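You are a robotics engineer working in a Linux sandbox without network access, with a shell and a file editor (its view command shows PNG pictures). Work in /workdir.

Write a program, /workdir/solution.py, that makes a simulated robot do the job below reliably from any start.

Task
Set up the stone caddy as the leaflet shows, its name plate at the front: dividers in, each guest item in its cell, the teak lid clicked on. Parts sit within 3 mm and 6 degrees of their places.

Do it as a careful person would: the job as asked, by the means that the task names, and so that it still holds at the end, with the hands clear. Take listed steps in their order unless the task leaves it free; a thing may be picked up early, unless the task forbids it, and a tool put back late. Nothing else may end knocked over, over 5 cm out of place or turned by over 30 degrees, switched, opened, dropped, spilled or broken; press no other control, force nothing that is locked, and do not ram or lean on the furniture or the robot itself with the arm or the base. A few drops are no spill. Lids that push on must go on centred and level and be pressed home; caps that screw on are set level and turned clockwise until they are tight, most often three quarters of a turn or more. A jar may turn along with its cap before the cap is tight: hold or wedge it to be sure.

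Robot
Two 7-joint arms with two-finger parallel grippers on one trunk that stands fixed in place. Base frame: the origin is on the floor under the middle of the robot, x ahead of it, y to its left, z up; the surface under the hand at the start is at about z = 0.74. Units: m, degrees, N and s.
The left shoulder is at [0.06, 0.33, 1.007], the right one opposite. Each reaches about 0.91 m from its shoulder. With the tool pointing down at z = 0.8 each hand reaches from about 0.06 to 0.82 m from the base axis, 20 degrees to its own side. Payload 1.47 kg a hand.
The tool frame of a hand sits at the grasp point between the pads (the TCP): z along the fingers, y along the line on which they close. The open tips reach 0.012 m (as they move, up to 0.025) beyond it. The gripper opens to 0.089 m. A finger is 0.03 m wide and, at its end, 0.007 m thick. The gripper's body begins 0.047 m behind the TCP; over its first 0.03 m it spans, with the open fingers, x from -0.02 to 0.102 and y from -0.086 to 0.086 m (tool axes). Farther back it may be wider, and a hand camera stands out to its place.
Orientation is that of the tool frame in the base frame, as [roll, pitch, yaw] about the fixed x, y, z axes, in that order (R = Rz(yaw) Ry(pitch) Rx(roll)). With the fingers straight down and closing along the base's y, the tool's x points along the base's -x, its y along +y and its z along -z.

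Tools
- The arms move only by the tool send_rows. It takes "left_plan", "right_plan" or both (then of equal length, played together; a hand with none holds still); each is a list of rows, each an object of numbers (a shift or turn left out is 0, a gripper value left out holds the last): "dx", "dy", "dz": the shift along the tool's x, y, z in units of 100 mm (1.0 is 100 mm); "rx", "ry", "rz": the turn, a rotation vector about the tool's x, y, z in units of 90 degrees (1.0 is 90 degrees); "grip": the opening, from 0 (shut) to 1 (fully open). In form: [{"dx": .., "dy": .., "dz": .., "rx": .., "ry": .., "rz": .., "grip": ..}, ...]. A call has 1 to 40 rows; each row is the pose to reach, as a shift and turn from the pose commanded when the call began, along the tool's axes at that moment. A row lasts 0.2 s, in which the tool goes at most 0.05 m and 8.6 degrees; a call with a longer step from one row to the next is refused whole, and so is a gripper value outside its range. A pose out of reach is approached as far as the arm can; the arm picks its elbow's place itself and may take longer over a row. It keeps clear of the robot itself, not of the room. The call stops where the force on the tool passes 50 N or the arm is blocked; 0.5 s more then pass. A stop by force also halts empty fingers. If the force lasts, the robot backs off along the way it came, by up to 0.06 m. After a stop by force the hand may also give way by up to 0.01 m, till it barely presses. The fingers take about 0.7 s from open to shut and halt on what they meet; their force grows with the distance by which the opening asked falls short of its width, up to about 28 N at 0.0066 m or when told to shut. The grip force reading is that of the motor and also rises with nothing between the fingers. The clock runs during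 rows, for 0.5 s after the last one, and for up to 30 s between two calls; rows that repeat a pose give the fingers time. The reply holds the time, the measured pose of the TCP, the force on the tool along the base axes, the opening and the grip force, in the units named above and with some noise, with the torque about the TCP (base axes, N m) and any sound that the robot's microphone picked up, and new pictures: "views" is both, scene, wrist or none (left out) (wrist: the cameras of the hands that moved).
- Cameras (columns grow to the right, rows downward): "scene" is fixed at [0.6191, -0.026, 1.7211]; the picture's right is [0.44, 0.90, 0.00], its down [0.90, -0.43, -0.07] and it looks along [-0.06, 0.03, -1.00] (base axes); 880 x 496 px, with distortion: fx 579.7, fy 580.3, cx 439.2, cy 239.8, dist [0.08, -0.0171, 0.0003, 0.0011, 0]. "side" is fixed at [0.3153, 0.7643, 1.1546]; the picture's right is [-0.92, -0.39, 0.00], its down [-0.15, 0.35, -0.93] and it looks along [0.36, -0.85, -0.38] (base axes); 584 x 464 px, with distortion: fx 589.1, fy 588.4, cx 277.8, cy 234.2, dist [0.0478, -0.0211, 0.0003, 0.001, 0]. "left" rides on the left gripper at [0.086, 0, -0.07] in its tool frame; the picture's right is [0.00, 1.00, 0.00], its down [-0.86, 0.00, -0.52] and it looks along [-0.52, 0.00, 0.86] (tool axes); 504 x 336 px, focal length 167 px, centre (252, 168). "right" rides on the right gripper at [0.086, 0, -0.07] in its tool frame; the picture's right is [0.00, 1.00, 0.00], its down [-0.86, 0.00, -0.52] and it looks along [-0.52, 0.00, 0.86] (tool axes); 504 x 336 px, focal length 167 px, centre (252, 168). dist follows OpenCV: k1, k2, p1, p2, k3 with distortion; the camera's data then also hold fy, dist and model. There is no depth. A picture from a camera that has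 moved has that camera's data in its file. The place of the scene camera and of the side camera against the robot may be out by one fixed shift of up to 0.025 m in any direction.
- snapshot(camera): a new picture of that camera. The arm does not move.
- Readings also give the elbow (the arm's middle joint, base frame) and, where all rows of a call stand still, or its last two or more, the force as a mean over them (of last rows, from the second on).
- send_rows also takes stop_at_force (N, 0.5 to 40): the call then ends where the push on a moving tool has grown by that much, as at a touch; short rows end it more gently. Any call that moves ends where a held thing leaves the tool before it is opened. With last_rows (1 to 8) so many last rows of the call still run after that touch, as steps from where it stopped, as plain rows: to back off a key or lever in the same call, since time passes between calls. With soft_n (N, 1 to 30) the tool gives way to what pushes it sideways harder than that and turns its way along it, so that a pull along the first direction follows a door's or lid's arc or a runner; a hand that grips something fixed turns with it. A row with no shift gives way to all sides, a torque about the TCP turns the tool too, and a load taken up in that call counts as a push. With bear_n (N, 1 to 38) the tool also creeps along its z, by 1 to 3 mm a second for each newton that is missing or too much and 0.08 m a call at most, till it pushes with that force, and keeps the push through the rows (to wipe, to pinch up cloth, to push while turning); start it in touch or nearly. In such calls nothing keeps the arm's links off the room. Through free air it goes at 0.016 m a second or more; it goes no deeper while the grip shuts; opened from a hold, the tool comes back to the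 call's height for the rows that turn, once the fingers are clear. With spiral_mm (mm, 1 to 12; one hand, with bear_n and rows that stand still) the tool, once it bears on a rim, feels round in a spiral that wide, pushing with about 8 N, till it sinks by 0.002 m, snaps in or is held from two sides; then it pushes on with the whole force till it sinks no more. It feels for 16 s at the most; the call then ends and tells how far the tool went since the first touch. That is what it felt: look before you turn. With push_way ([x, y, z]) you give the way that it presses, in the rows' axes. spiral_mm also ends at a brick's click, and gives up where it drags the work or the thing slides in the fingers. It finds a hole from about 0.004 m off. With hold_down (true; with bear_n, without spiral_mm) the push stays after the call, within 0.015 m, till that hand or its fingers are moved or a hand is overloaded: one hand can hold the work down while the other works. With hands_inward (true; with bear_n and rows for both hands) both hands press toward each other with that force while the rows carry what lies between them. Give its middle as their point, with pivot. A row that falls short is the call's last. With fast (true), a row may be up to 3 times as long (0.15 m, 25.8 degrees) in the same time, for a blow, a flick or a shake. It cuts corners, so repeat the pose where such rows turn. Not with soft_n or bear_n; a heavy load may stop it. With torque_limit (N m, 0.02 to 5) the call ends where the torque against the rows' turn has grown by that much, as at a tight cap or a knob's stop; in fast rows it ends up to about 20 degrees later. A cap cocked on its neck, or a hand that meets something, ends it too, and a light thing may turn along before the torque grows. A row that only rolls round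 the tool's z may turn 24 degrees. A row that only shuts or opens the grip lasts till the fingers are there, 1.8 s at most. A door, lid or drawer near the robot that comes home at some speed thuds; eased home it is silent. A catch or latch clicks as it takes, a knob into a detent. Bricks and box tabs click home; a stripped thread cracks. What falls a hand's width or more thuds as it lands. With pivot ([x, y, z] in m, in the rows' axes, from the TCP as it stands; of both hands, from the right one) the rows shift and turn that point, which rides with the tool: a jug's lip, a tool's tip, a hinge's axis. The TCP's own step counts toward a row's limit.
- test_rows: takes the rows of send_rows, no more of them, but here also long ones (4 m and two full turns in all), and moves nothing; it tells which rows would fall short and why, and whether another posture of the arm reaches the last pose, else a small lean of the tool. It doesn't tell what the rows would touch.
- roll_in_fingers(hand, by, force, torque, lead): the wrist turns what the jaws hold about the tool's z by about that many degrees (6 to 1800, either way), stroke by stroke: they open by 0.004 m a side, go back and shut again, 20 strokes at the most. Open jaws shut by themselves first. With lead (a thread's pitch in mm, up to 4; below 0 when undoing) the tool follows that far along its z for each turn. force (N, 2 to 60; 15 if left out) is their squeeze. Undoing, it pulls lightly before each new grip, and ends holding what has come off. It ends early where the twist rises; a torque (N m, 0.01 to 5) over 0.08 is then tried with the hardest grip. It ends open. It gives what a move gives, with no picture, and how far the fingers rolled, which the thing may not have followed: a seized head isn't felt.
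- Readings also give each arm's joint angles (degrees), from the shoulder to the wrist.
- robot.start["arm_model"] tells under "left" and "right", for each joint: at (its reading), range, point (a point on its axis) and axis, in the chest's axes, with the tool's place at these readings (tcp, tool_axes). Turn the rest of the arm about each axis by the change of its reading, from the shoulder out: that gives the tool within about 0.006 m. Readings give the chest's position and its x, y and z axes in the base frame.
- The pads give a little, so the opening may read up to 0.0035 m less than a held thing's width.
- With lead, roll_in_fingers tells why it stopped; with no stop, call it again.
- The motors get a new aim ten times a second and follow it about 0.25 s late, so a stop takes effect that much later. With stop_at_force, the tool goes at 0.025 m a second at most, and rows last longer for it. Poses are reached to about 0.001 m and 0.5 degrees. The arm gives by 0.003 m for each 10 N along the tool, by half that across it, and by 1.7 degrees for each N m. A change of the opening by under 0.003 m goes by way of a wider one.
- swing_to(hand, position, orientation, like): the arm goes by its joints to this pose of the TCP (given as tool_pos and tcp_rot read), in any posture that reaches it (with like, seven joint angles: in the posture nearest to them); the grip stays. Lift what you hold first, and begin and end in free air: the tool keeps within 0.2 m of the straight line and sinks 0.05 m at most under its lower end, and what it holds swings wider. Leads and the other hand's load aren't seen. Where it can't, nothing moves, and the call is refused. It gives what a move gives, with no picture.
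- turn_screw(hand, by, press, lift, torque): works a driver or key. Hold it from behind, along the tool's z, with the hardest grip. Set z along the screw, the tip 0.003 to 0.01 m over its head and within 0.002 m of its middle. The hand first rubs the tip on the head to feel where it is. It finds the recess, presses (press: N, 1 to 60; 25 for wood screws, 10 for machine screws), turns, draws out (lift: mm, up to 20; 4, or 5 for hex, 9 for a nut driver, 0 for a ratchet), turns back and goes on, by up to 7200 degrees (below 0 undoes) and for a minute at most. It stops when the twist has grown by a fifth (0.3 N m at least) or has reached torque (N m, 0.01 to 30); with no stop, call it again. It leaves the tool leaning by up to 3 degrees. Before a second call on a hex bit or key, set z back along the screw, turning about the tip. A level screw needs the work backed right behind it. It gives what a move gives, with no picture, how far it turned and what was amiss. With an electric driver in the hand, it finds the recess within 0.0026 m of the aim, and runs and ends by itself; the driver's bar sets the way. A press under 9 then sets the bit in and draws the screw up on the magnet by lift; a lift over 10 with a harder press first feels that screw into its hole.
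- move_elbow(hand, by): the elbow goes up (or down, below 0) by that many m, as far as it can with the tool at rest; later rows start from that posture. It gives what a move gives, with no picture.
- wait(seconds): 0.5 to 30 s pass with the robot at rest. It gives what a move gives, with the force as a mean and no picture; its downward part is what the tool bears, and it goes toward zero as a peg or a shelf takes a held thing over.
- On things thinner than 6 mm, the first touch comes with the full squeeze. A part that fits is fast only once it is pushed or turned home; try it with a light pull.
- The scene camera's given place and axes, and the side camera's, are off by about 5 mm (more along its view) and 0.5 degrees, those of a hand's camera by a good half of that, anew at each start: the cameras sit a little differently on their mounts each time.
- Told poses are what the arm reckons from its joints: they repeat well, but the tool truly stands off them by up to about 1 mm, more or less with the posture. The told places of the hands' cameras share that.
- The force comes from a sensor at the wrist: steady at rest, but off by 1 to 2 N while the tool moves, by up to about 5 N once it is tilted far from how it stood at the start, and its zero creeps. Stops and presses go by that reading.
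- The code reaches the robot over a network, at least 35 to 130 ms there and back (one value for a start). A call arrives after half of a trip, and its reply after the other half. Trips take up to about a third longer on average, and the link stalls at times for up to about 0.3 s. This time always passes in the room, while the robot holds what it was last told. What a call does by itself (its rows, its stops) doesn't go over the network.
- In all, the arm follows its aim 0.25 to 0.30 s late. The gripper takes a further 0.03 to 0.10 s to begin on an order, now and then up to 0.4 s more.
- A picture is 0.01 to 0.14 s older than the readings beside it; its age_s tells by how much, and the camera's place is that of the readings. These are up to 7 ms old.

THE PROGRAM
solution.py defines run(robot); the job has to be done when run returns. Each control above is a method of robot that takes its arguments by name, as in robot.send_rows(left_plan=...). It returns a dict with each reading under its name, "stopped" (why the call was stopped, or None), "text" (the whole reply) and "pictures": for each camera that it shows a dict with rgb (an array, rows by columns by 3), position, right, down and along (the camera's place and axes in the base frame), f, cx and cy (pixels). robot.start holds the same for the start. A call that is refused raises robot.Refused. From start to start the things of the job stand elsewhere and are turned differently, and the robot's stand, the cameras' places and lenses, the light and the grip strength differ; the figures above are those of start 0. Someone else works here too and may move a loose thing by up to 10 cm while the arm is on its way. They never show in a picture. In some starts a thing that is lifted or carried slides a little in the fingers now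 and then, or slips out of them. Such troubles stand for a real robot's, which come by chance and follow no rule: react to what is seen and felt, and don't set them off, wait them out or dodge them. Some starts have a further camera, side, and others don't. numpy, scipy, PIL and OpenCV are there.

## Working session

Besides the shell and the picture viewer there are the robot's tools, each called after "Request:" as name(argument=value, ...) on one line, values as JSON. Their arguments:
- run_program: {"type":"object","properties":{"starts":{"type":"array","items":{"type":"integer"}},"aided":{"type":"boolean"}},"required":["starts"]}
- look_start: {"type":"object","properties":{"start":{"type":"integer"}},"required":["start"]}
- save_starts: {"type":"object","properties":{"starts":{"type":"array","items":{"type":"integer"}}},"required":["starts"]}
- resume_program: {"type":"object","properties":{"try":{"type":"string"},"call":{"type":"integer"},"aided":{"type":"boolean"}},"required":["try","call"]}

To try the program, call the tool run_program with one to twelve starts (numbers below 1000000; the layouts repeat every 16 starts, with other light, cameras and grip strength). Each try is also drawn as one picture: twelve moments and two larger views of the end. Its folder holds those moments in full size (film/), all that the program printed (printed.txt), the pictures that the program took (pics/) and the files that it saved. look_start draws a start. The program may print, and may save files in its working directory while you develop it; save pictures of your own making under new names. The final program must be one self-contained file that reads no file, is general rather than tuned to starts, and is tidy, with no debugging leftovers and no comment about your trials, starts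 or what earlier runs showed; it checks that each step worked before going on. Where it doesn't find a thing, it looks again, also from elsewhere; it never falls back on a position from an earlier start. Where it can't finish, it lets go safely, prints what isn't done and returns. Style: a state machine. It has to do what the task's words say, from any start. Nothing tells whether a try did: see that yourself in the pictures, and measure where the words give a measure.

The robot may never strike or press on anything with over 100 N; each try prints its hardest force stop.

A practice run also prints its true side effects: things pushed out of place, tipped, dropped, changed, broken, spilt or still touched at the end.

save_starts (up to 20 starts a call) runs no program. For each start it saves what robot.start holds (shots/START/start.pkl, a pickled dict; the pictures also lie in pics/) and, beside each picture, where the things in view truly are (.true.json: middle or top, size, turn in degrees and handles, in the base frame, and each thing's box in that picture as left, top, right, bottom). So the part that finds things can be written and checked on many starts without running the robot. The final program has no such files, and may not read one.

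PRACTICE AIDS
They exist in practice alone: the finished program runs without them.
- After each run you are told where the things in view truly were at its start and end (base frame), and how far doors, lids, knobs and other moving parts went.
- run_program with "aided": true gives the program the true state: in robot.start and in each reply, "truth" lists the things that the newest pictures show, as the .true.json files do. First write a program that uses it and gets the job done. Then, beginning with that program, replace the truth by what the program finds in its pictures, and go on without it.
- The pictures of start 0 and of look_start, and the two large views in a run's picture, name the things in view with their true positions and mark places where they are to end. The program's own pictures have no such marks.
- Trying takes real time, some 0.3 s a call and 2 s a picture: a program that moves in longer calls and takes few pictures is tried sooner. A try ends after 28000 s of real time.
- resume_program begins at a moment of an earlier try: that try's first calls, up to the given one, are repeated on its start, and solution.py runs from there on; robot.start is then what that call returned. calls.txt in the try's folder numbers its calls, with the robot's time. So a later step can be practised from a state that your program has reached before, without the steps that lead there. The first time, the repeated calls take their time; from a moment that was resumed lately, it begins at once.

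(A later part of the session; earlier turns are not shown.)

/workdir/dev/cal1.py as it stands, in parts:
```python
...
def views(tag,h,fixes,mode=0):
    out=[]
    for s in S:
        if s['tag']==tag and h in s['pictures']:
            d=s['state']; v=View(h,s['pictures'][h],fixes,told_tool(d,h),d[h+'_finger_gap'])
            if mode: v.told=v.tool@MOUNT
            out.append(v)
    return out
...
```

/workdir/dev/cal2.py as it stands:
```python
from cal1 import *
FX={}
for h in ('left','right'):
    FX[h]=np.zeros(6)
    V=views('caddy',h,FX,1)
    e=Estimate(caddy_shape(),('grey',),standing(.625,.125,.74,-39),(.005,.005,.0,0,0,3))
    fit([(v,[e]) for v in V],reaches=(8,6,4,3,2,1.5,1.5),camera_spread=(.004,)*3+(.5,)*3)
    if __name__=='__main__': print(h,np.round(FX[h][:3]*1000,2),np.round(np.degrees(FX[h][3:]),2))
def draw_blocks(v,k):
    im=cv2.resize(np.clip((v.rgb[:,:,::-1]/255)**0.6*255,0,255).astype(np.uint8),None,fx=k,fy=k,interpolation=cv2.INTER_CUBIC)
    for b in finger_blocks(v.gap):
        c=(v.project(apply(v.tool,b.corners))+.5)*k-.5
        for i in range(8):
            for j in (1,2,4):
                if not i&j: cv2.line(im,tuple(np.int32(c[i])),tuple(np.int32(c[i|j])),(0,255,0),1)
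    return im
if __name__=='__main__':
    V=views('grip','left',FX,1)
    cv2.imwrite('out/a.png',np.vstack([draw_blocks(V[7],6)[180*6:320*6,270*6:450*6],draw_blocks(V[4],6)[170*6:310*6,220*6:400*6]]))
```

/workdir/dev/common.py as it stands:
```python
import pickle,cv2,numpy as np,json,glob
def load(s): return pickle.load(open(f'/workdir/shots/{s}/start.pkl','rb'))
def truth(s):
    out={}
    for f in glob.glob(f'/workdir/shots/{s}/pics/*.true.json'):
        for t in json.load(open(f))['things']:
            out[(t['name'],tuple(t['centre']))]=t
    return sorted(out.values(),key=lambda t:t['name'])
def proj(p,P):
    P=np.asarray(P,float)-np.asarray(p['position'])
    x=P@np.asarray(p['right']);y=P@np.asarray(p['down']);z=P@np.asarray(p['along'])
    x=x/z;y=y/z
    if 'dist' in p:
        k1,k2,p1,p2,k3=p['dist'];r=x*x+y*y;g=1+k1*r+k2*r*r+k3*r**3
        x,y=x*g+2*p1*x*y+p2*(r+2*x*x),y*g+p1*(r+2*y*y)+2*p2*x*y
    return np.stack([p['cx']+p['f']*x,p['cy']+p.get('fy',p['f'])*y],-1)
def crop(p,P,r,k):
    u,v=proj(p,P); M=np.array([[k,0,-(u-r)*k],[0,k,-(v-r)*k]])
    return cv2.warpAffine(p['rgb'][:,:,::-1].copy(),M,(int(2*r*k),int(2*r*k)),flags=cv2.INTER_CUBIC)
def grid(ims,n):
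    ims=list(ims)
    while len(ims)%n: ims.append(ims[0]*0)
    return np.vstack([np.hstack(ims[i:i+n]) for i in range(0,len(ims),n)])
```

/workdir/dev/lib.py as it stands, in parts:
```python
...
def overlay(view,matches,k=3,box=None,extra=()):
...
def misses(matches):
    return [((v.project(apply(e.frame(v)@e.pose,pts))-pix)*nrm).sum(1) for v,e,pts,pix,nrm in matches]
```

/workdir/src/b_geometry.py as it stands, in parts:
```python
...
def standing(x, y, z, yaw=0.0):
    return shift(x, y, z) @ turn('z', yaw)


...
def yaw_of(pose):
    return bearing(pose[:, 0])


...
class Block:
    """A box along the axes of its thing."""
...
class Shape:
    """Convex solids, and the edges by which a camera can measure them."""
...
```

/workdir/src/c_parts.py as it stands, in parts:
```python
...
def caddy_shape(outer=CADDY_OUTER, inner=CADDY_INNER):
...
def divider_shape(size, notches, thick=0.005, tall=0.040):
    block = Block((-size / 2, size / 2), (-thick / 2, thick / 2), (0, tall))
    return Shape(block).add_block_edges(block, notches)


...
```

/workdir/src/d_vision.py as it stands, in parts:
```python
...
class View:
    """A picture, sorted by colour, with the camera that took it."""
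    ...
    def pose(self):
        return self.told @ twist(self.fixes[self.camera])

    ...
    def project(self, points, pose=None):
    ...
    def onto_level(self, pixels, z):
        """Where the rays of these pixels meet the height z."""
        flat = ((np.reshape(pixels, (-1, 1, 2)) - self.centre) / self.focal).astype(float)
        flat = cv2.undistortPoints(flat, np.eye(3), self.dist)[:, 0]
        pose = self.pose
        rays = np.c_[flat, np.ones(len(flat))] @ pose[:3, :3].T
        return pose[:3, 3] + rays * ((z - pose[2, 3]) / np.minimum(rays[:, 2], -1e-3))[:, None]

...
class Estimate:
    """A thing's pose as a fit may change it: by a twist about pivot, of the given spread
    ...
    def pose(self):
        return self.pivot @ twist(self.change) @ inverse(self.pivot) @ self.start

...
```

View /workdir/dev/out/a.png

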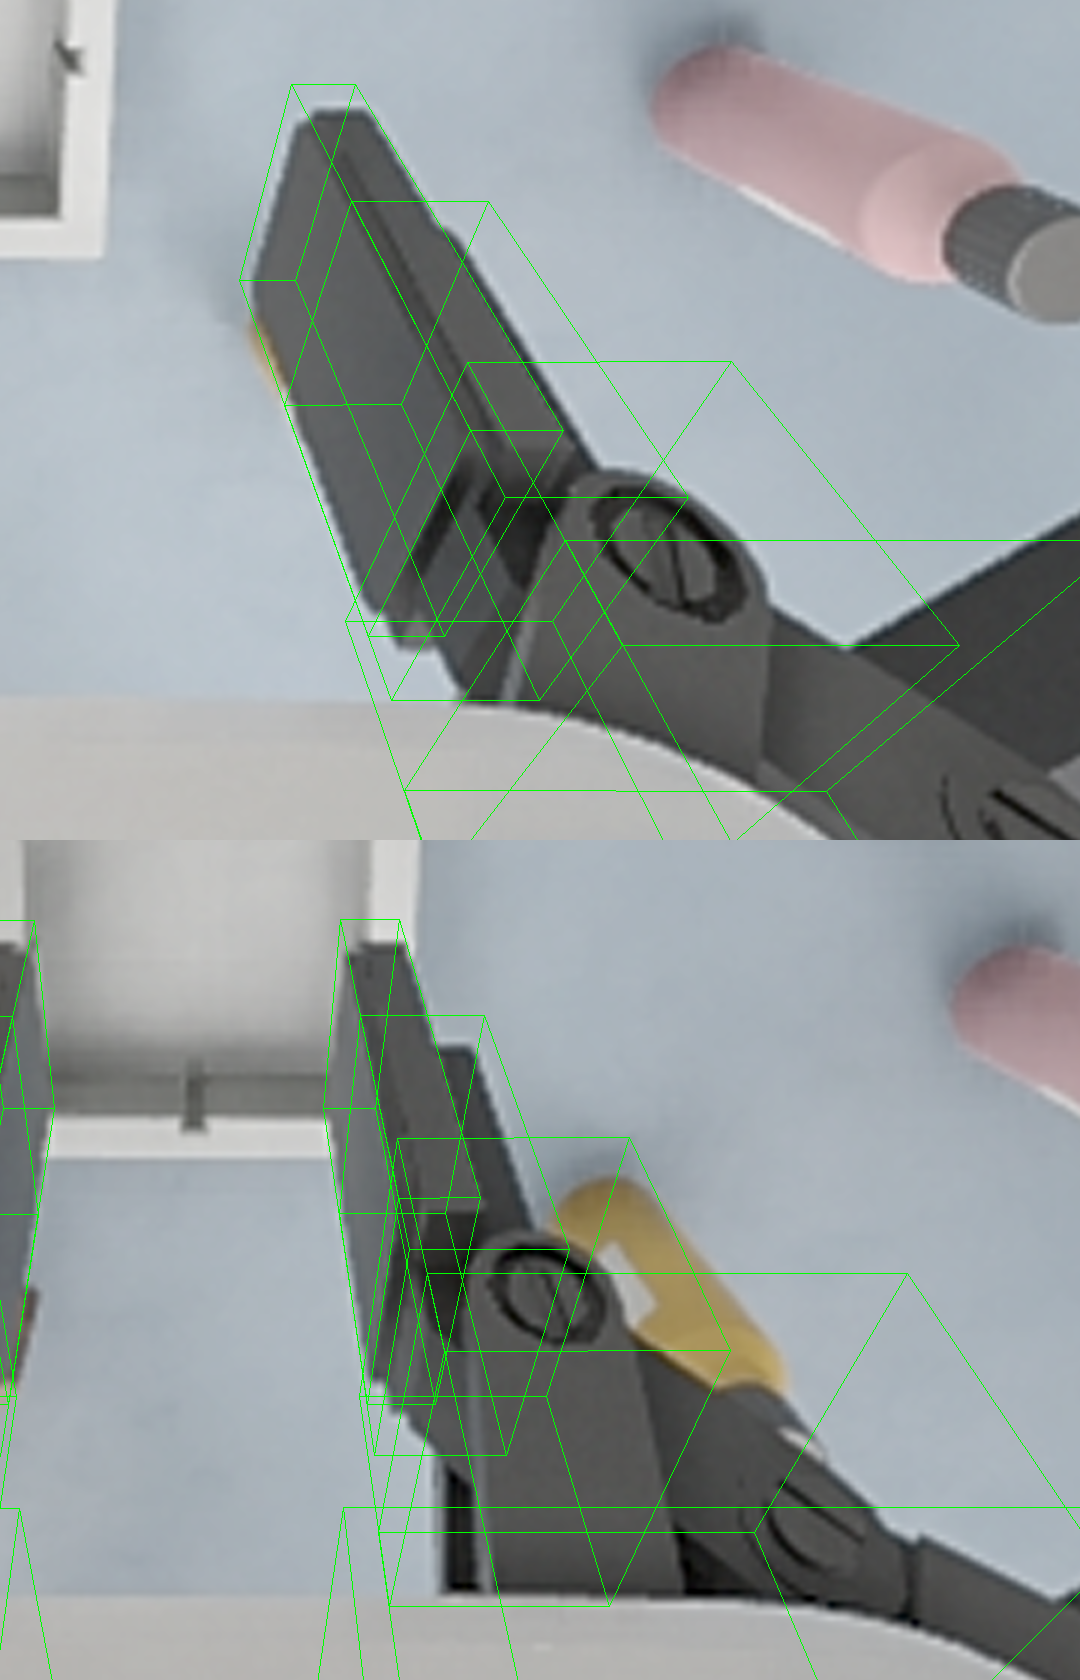

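```bash
cd /workdir/dev; cat > cal3.py <<'E'
from cal2 import *
from scipy.optimize import minimize
def tune(V,maker,p0,cols,pose,hiders=(),spread=(.004,.004,0,0,0,0),names=None):
    p=np.array(p0,float)
    e=Estimate(maker(*p),cols,pose,spread); fit([(v,[e]) for v in V],hiders,reaches=(5,3,2)); pose=e.pose
    def cost(p):
        e=Estimate(maker(*p),cols,pose,spread); M=fit([(v,[e]) for v in V],hiders,reaches=(2,1.5))
        m=np.concatenate(misses(M)); return (np.minimum(m**2,1).sum()+(e.sought-len(m))*1.0)/e.sought,e,M
    best=cost(p)[0]
    for step in (0.001,0.0005,0.00025):
        for rep in range(2):
            for i in range(len(p)):
                for s in (-1,1):
                    while True:
                        q=p.copy();q[i]+=s*step;c=cost(q)[0]
                        if c<best-1e-3: best,p=c,q
                        else: break
    c,e,M=cost(p); print(maker.__name__,np.round(p*1000,2),round(c,3),np.round(e.pose[:3,3]*1000,1),round(yaw_of(e.pose),1),e.matched,e.sought)
    return [overlay(v,M,4,400) for v in V]
ims=[]
ims+=tune(views('yellow','left',FX,1),bottle_shape,[.018,.066,.0115,.078,.092],('yellow','grey','dark'),standing(.452,.104,.74))[1:]
ims+=tune(views('cotton jar','right',FX,1),jar_shape,[.018,.045,.015,.053],('grey',),standing(.585,.037,.74))[::2]
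ims+=tune(views('teak lid','right',FX,1),lid_shape,[.018,.014],('wood',),standing(.521,-.047,.74))[3:]
ims+=tune(views('shower cap box','right',FX,1),carton_shape,[.0185,.058],('blue',),standing(.627,-.283,.74,92),spread=(.004,.004,0,0,0,3))[1:5:2]
tune(views('caddy','left',FX,1),lambda a,b,c,d:caddy_shape((a,b),(c,d)),[.077,.0545,.065,.0425],('grey',),standing(.625,.125,.74,-39),spread=(.004,.004,0,0,0,3))
cv2.imwrite('out/a.png',grid(ims,4))
V=views('stand','left',FX,1)
LG=divider_shape(.137,{1:(-.0225,.0225)});SD=divider_shape(.092,{-1:(0,)})
E=[Estimate(s,('wood',),standing(x,y,.746,-86),(.003,.003,.001,2,.3,2)) for s,x,y in ((LG,.543,.318),(SD,.587,.321),(SD,.632,.325))]
rails=[(Shape(Block((-.035,.035),(-.007,.007),(-.006,.009))),e.pose) for e in E]
M=fit([(v,E) for v in V],rails,reaches=(4,3,2,1.5))
for e in E: print(np.round(e.pose[:3,3]*1000,2),np.round(np.degrees(e.change[3:]),2),e.matched,e.sought)
for v in V:
    E2=[Estimate(e.shape,e.colours,e.pose,(.003,.003,.0003,1,1,2)) for e in E]; fit([(v,E2)],rails,reaches=(2,1.5))
    print([(np.round(e.change[:2]*1000,1).tolist(),round(np.degrees(e.change[5]),2),e.matched,e.sought) for e in E2])
cv2.imwrite('out/b.png',grid([overlay(v,M,3,600) for v in (V[0],V[1],V[4],V[5])],2))
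E
time python3 cal3.py
```

```text
bottle_shape [17.75 66.   12.25 79.5  92.75] 0.211 [451.8 104.3 740. ] -0.0 687 756
jar_shape [18.   47.25 13.5  54.5 ] 0.227 [584.8  36.7 740. ] -0.0 986 1166
lid_shape [17.75 14.  ] 0.191 [521.1 -47.3 740. ] 0.0 407 439
carton_shape [18.25 58.75] 0.178 [ 626.9 -282.8  740. ] 92.5 1171 1278
<lambda> [77.   54.25 65.   42.75] 0.094 [625. 125. 740.] -39.2 3107 3232
[542.55 318.24 746.73] [ 0.17 -0.16  0.23] 1240 1478
[587.34 321.71 746.93] [-0.06 -0.07  0.2 ] 1040 1218
[632.31 324.96 746.69] [ 0.2  -0.16  0.18] 1009 1203
[([-0.0, 0.3], np.float64(0.03), 99, 210), ([0.4, -0.1], np.float64(-0.16), 115, 138), ([0.4, 0.5], np.float64(-0.13), 141, 163)]
[([-0.1, 0.2], np.float64(-0.12), 136, 176), ([-0.0, 0.6], np.float64(-0.32), 140, 164), ([-0.0, 0.4], np.float64(-0.53), 140, 164)]
[([0.3, 0.4], np.float64(-0.13), 189, 190), ([0.4, 0.1], np.float64(-0.31), 140, 143), ([0.3, 0.1], np.float64(-0.29), 115, 119)]
[([-0.4, 0.3], np.float64(0.15), 163, 189), ([-0.2, -0.1], np.float64(0.2), 120, 164), ([-0.1, 0.9], np.float64(0.07), 123, 164)]
[([-0.3, 0.6], np.float64(0.31), 124, 124), ([-0.6, 0.2], np.float64(-0.21), 133, 143), ([-0.4, 0.4], np.float64(0.08), 142, 142)]
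[([-0.5, -0.1], np.float64(-0.18), 186, 188), ([-0.1, -0.1], np.float64(-0.24), 127, 164), ([-0.0, -0.2], np.float64(0.09), 142, 164)]
[([-0.2, -0.3], np.float64(0.16), 163, 210), ([0.1, 0.2], np.float64(0.13), 135, 138), ([0.3, -0.2], np.float64(0.2), 147, 163)]
[([0.3, -0.4], np.float64(0.15), 186, 188), ([0.2, -0.2], np.float64(0.25), 136, 164), ([0.5, -0.7], np.float64(0.7), 99, 122)]
real	0m24.820s
user	0m21.823s
sys	0m0.353s
```

View /workdir/dev/out/a.png

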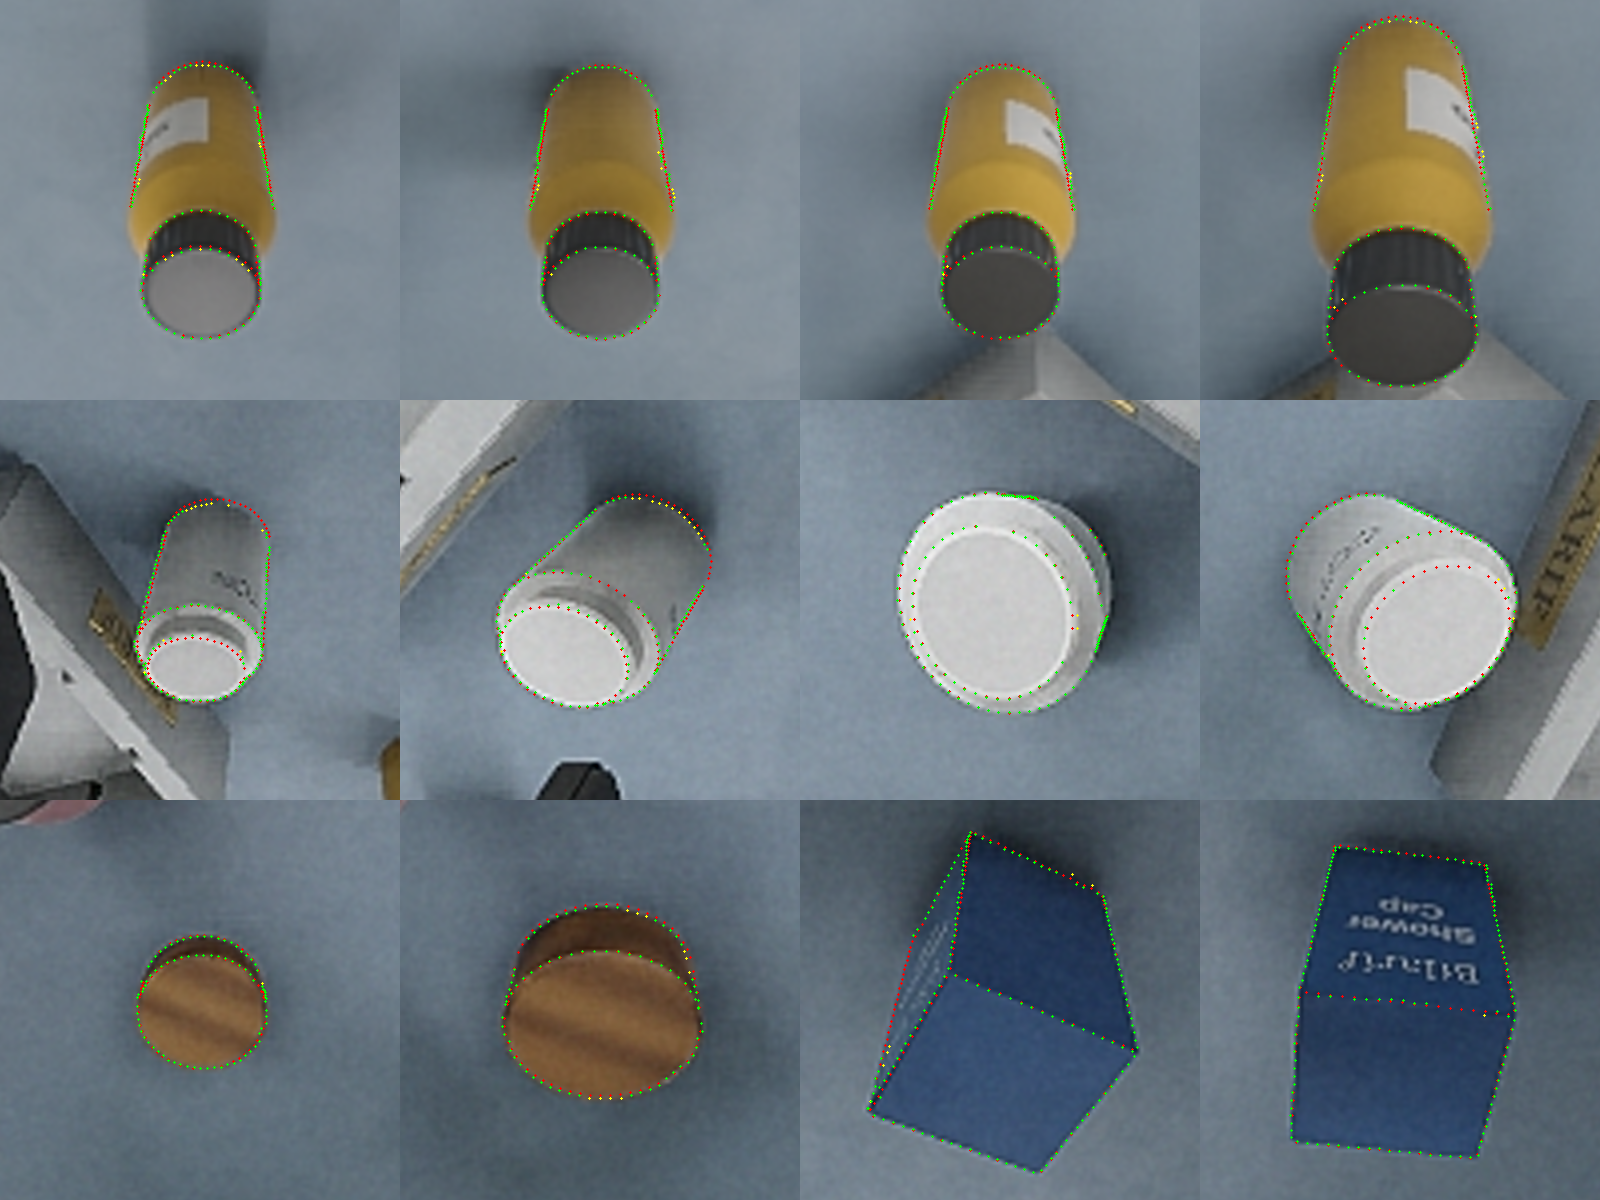

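View /workdir/dev/out/b.png

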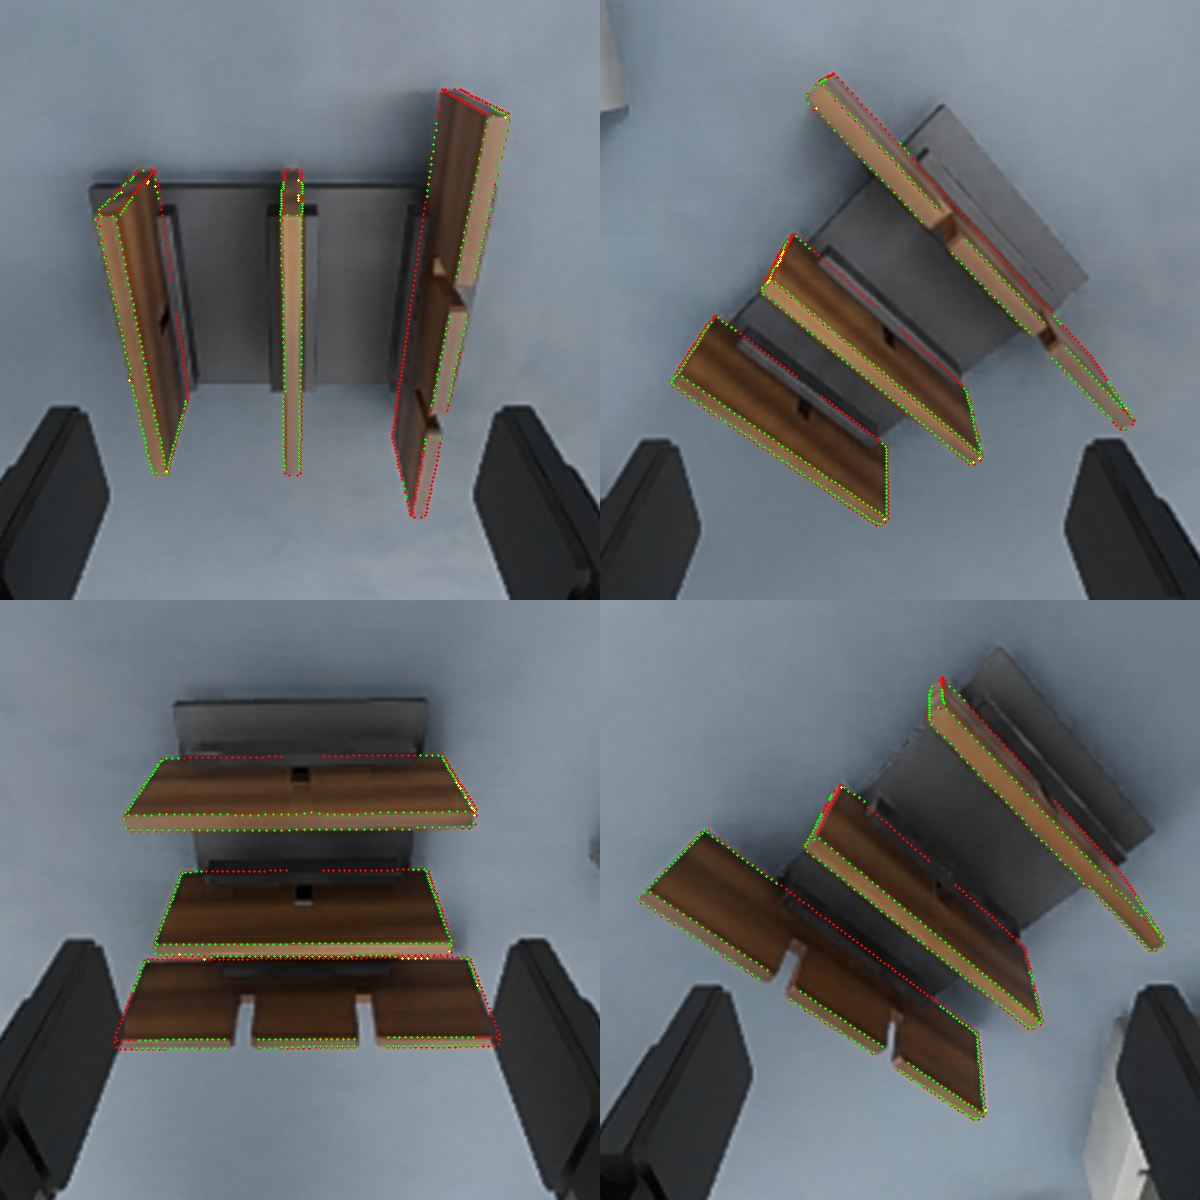

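```bash
cd /workdir/dev; cat > t1.py <<'E'
from lib import *
seen=set()
for f in glob.glob('/workdir/runs/*/shots.pkl'):
    for s in pickle.load(open(f,'rb')):
        for t in s.get('truth',[]):
            if t['name'] in('leaflet','soap box') and t['name'] not in seen: seen.add(t['name']); print(t)
for s in range(16):
    for t in truth(s):
        if t['name'] in('leaflet','soap box'): print(s,t)
S=pickle.load(open('/workdir/runs/006_start0/shots.pkl','rb'))
v=View('scene',S[0]['pictures']['scene'],{'scene':np.zeros(6)})
print(v.onto_level([(457,357),(694,253)],0.742), v.project(np.array([[.625,.125,.78]])))
for z in (0.98,1.0,1.02): print(v.onto_level([(853,364)],z))
def paint(v):
    im=np.zeros(v.size+(3,),np.uint8)
    for k,c in dict(table=(90,60,40),grey=(200,200,200),dark=(0,0,0),teal=(150,200,0),blue=(255,80,0),purple=(200,50,150),pink=(200,150,255),wood=(0,80,200),yellow=(0,220,255)).items(): im[v.masks[k]]=c
    return im
cv2.imwrite('out/a.png',grid([paint(View('scene',load(s)['pictures']['scene'],{'scene':np.zeros(6)})) for s in (3,6,14,15)],2))
E
python3 t1.py
```

```text
{'name': 'leaflet', 'centre': [0.85, 0.149, 0.873], 'size': [0.42, 0.193, 0.265], 'yaw': -92.0, 'tilt': 0, 'foot_top_z': [0.74, 1.005]}
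{'name': 'soap box', 'centre': [0.955, -0.46, 0.757], 'size': [0.092, 0.062, 0.034], 'yaw': -96.0, 'tilt': 0, 'foot_top_z': [0.74, 0.774]}
[[ 0.74507553 -0.05325928  0.742     ]
 [ 0.76118964  0.37726296  0.742     ]] [[523.98934201 243.91952962]]
[[0.92706664 0.38426786 0.98      ]]
[[0.91875557 0.373196   1.        ]]
[[0.9104445  0.36212413 1.02      ]]
```

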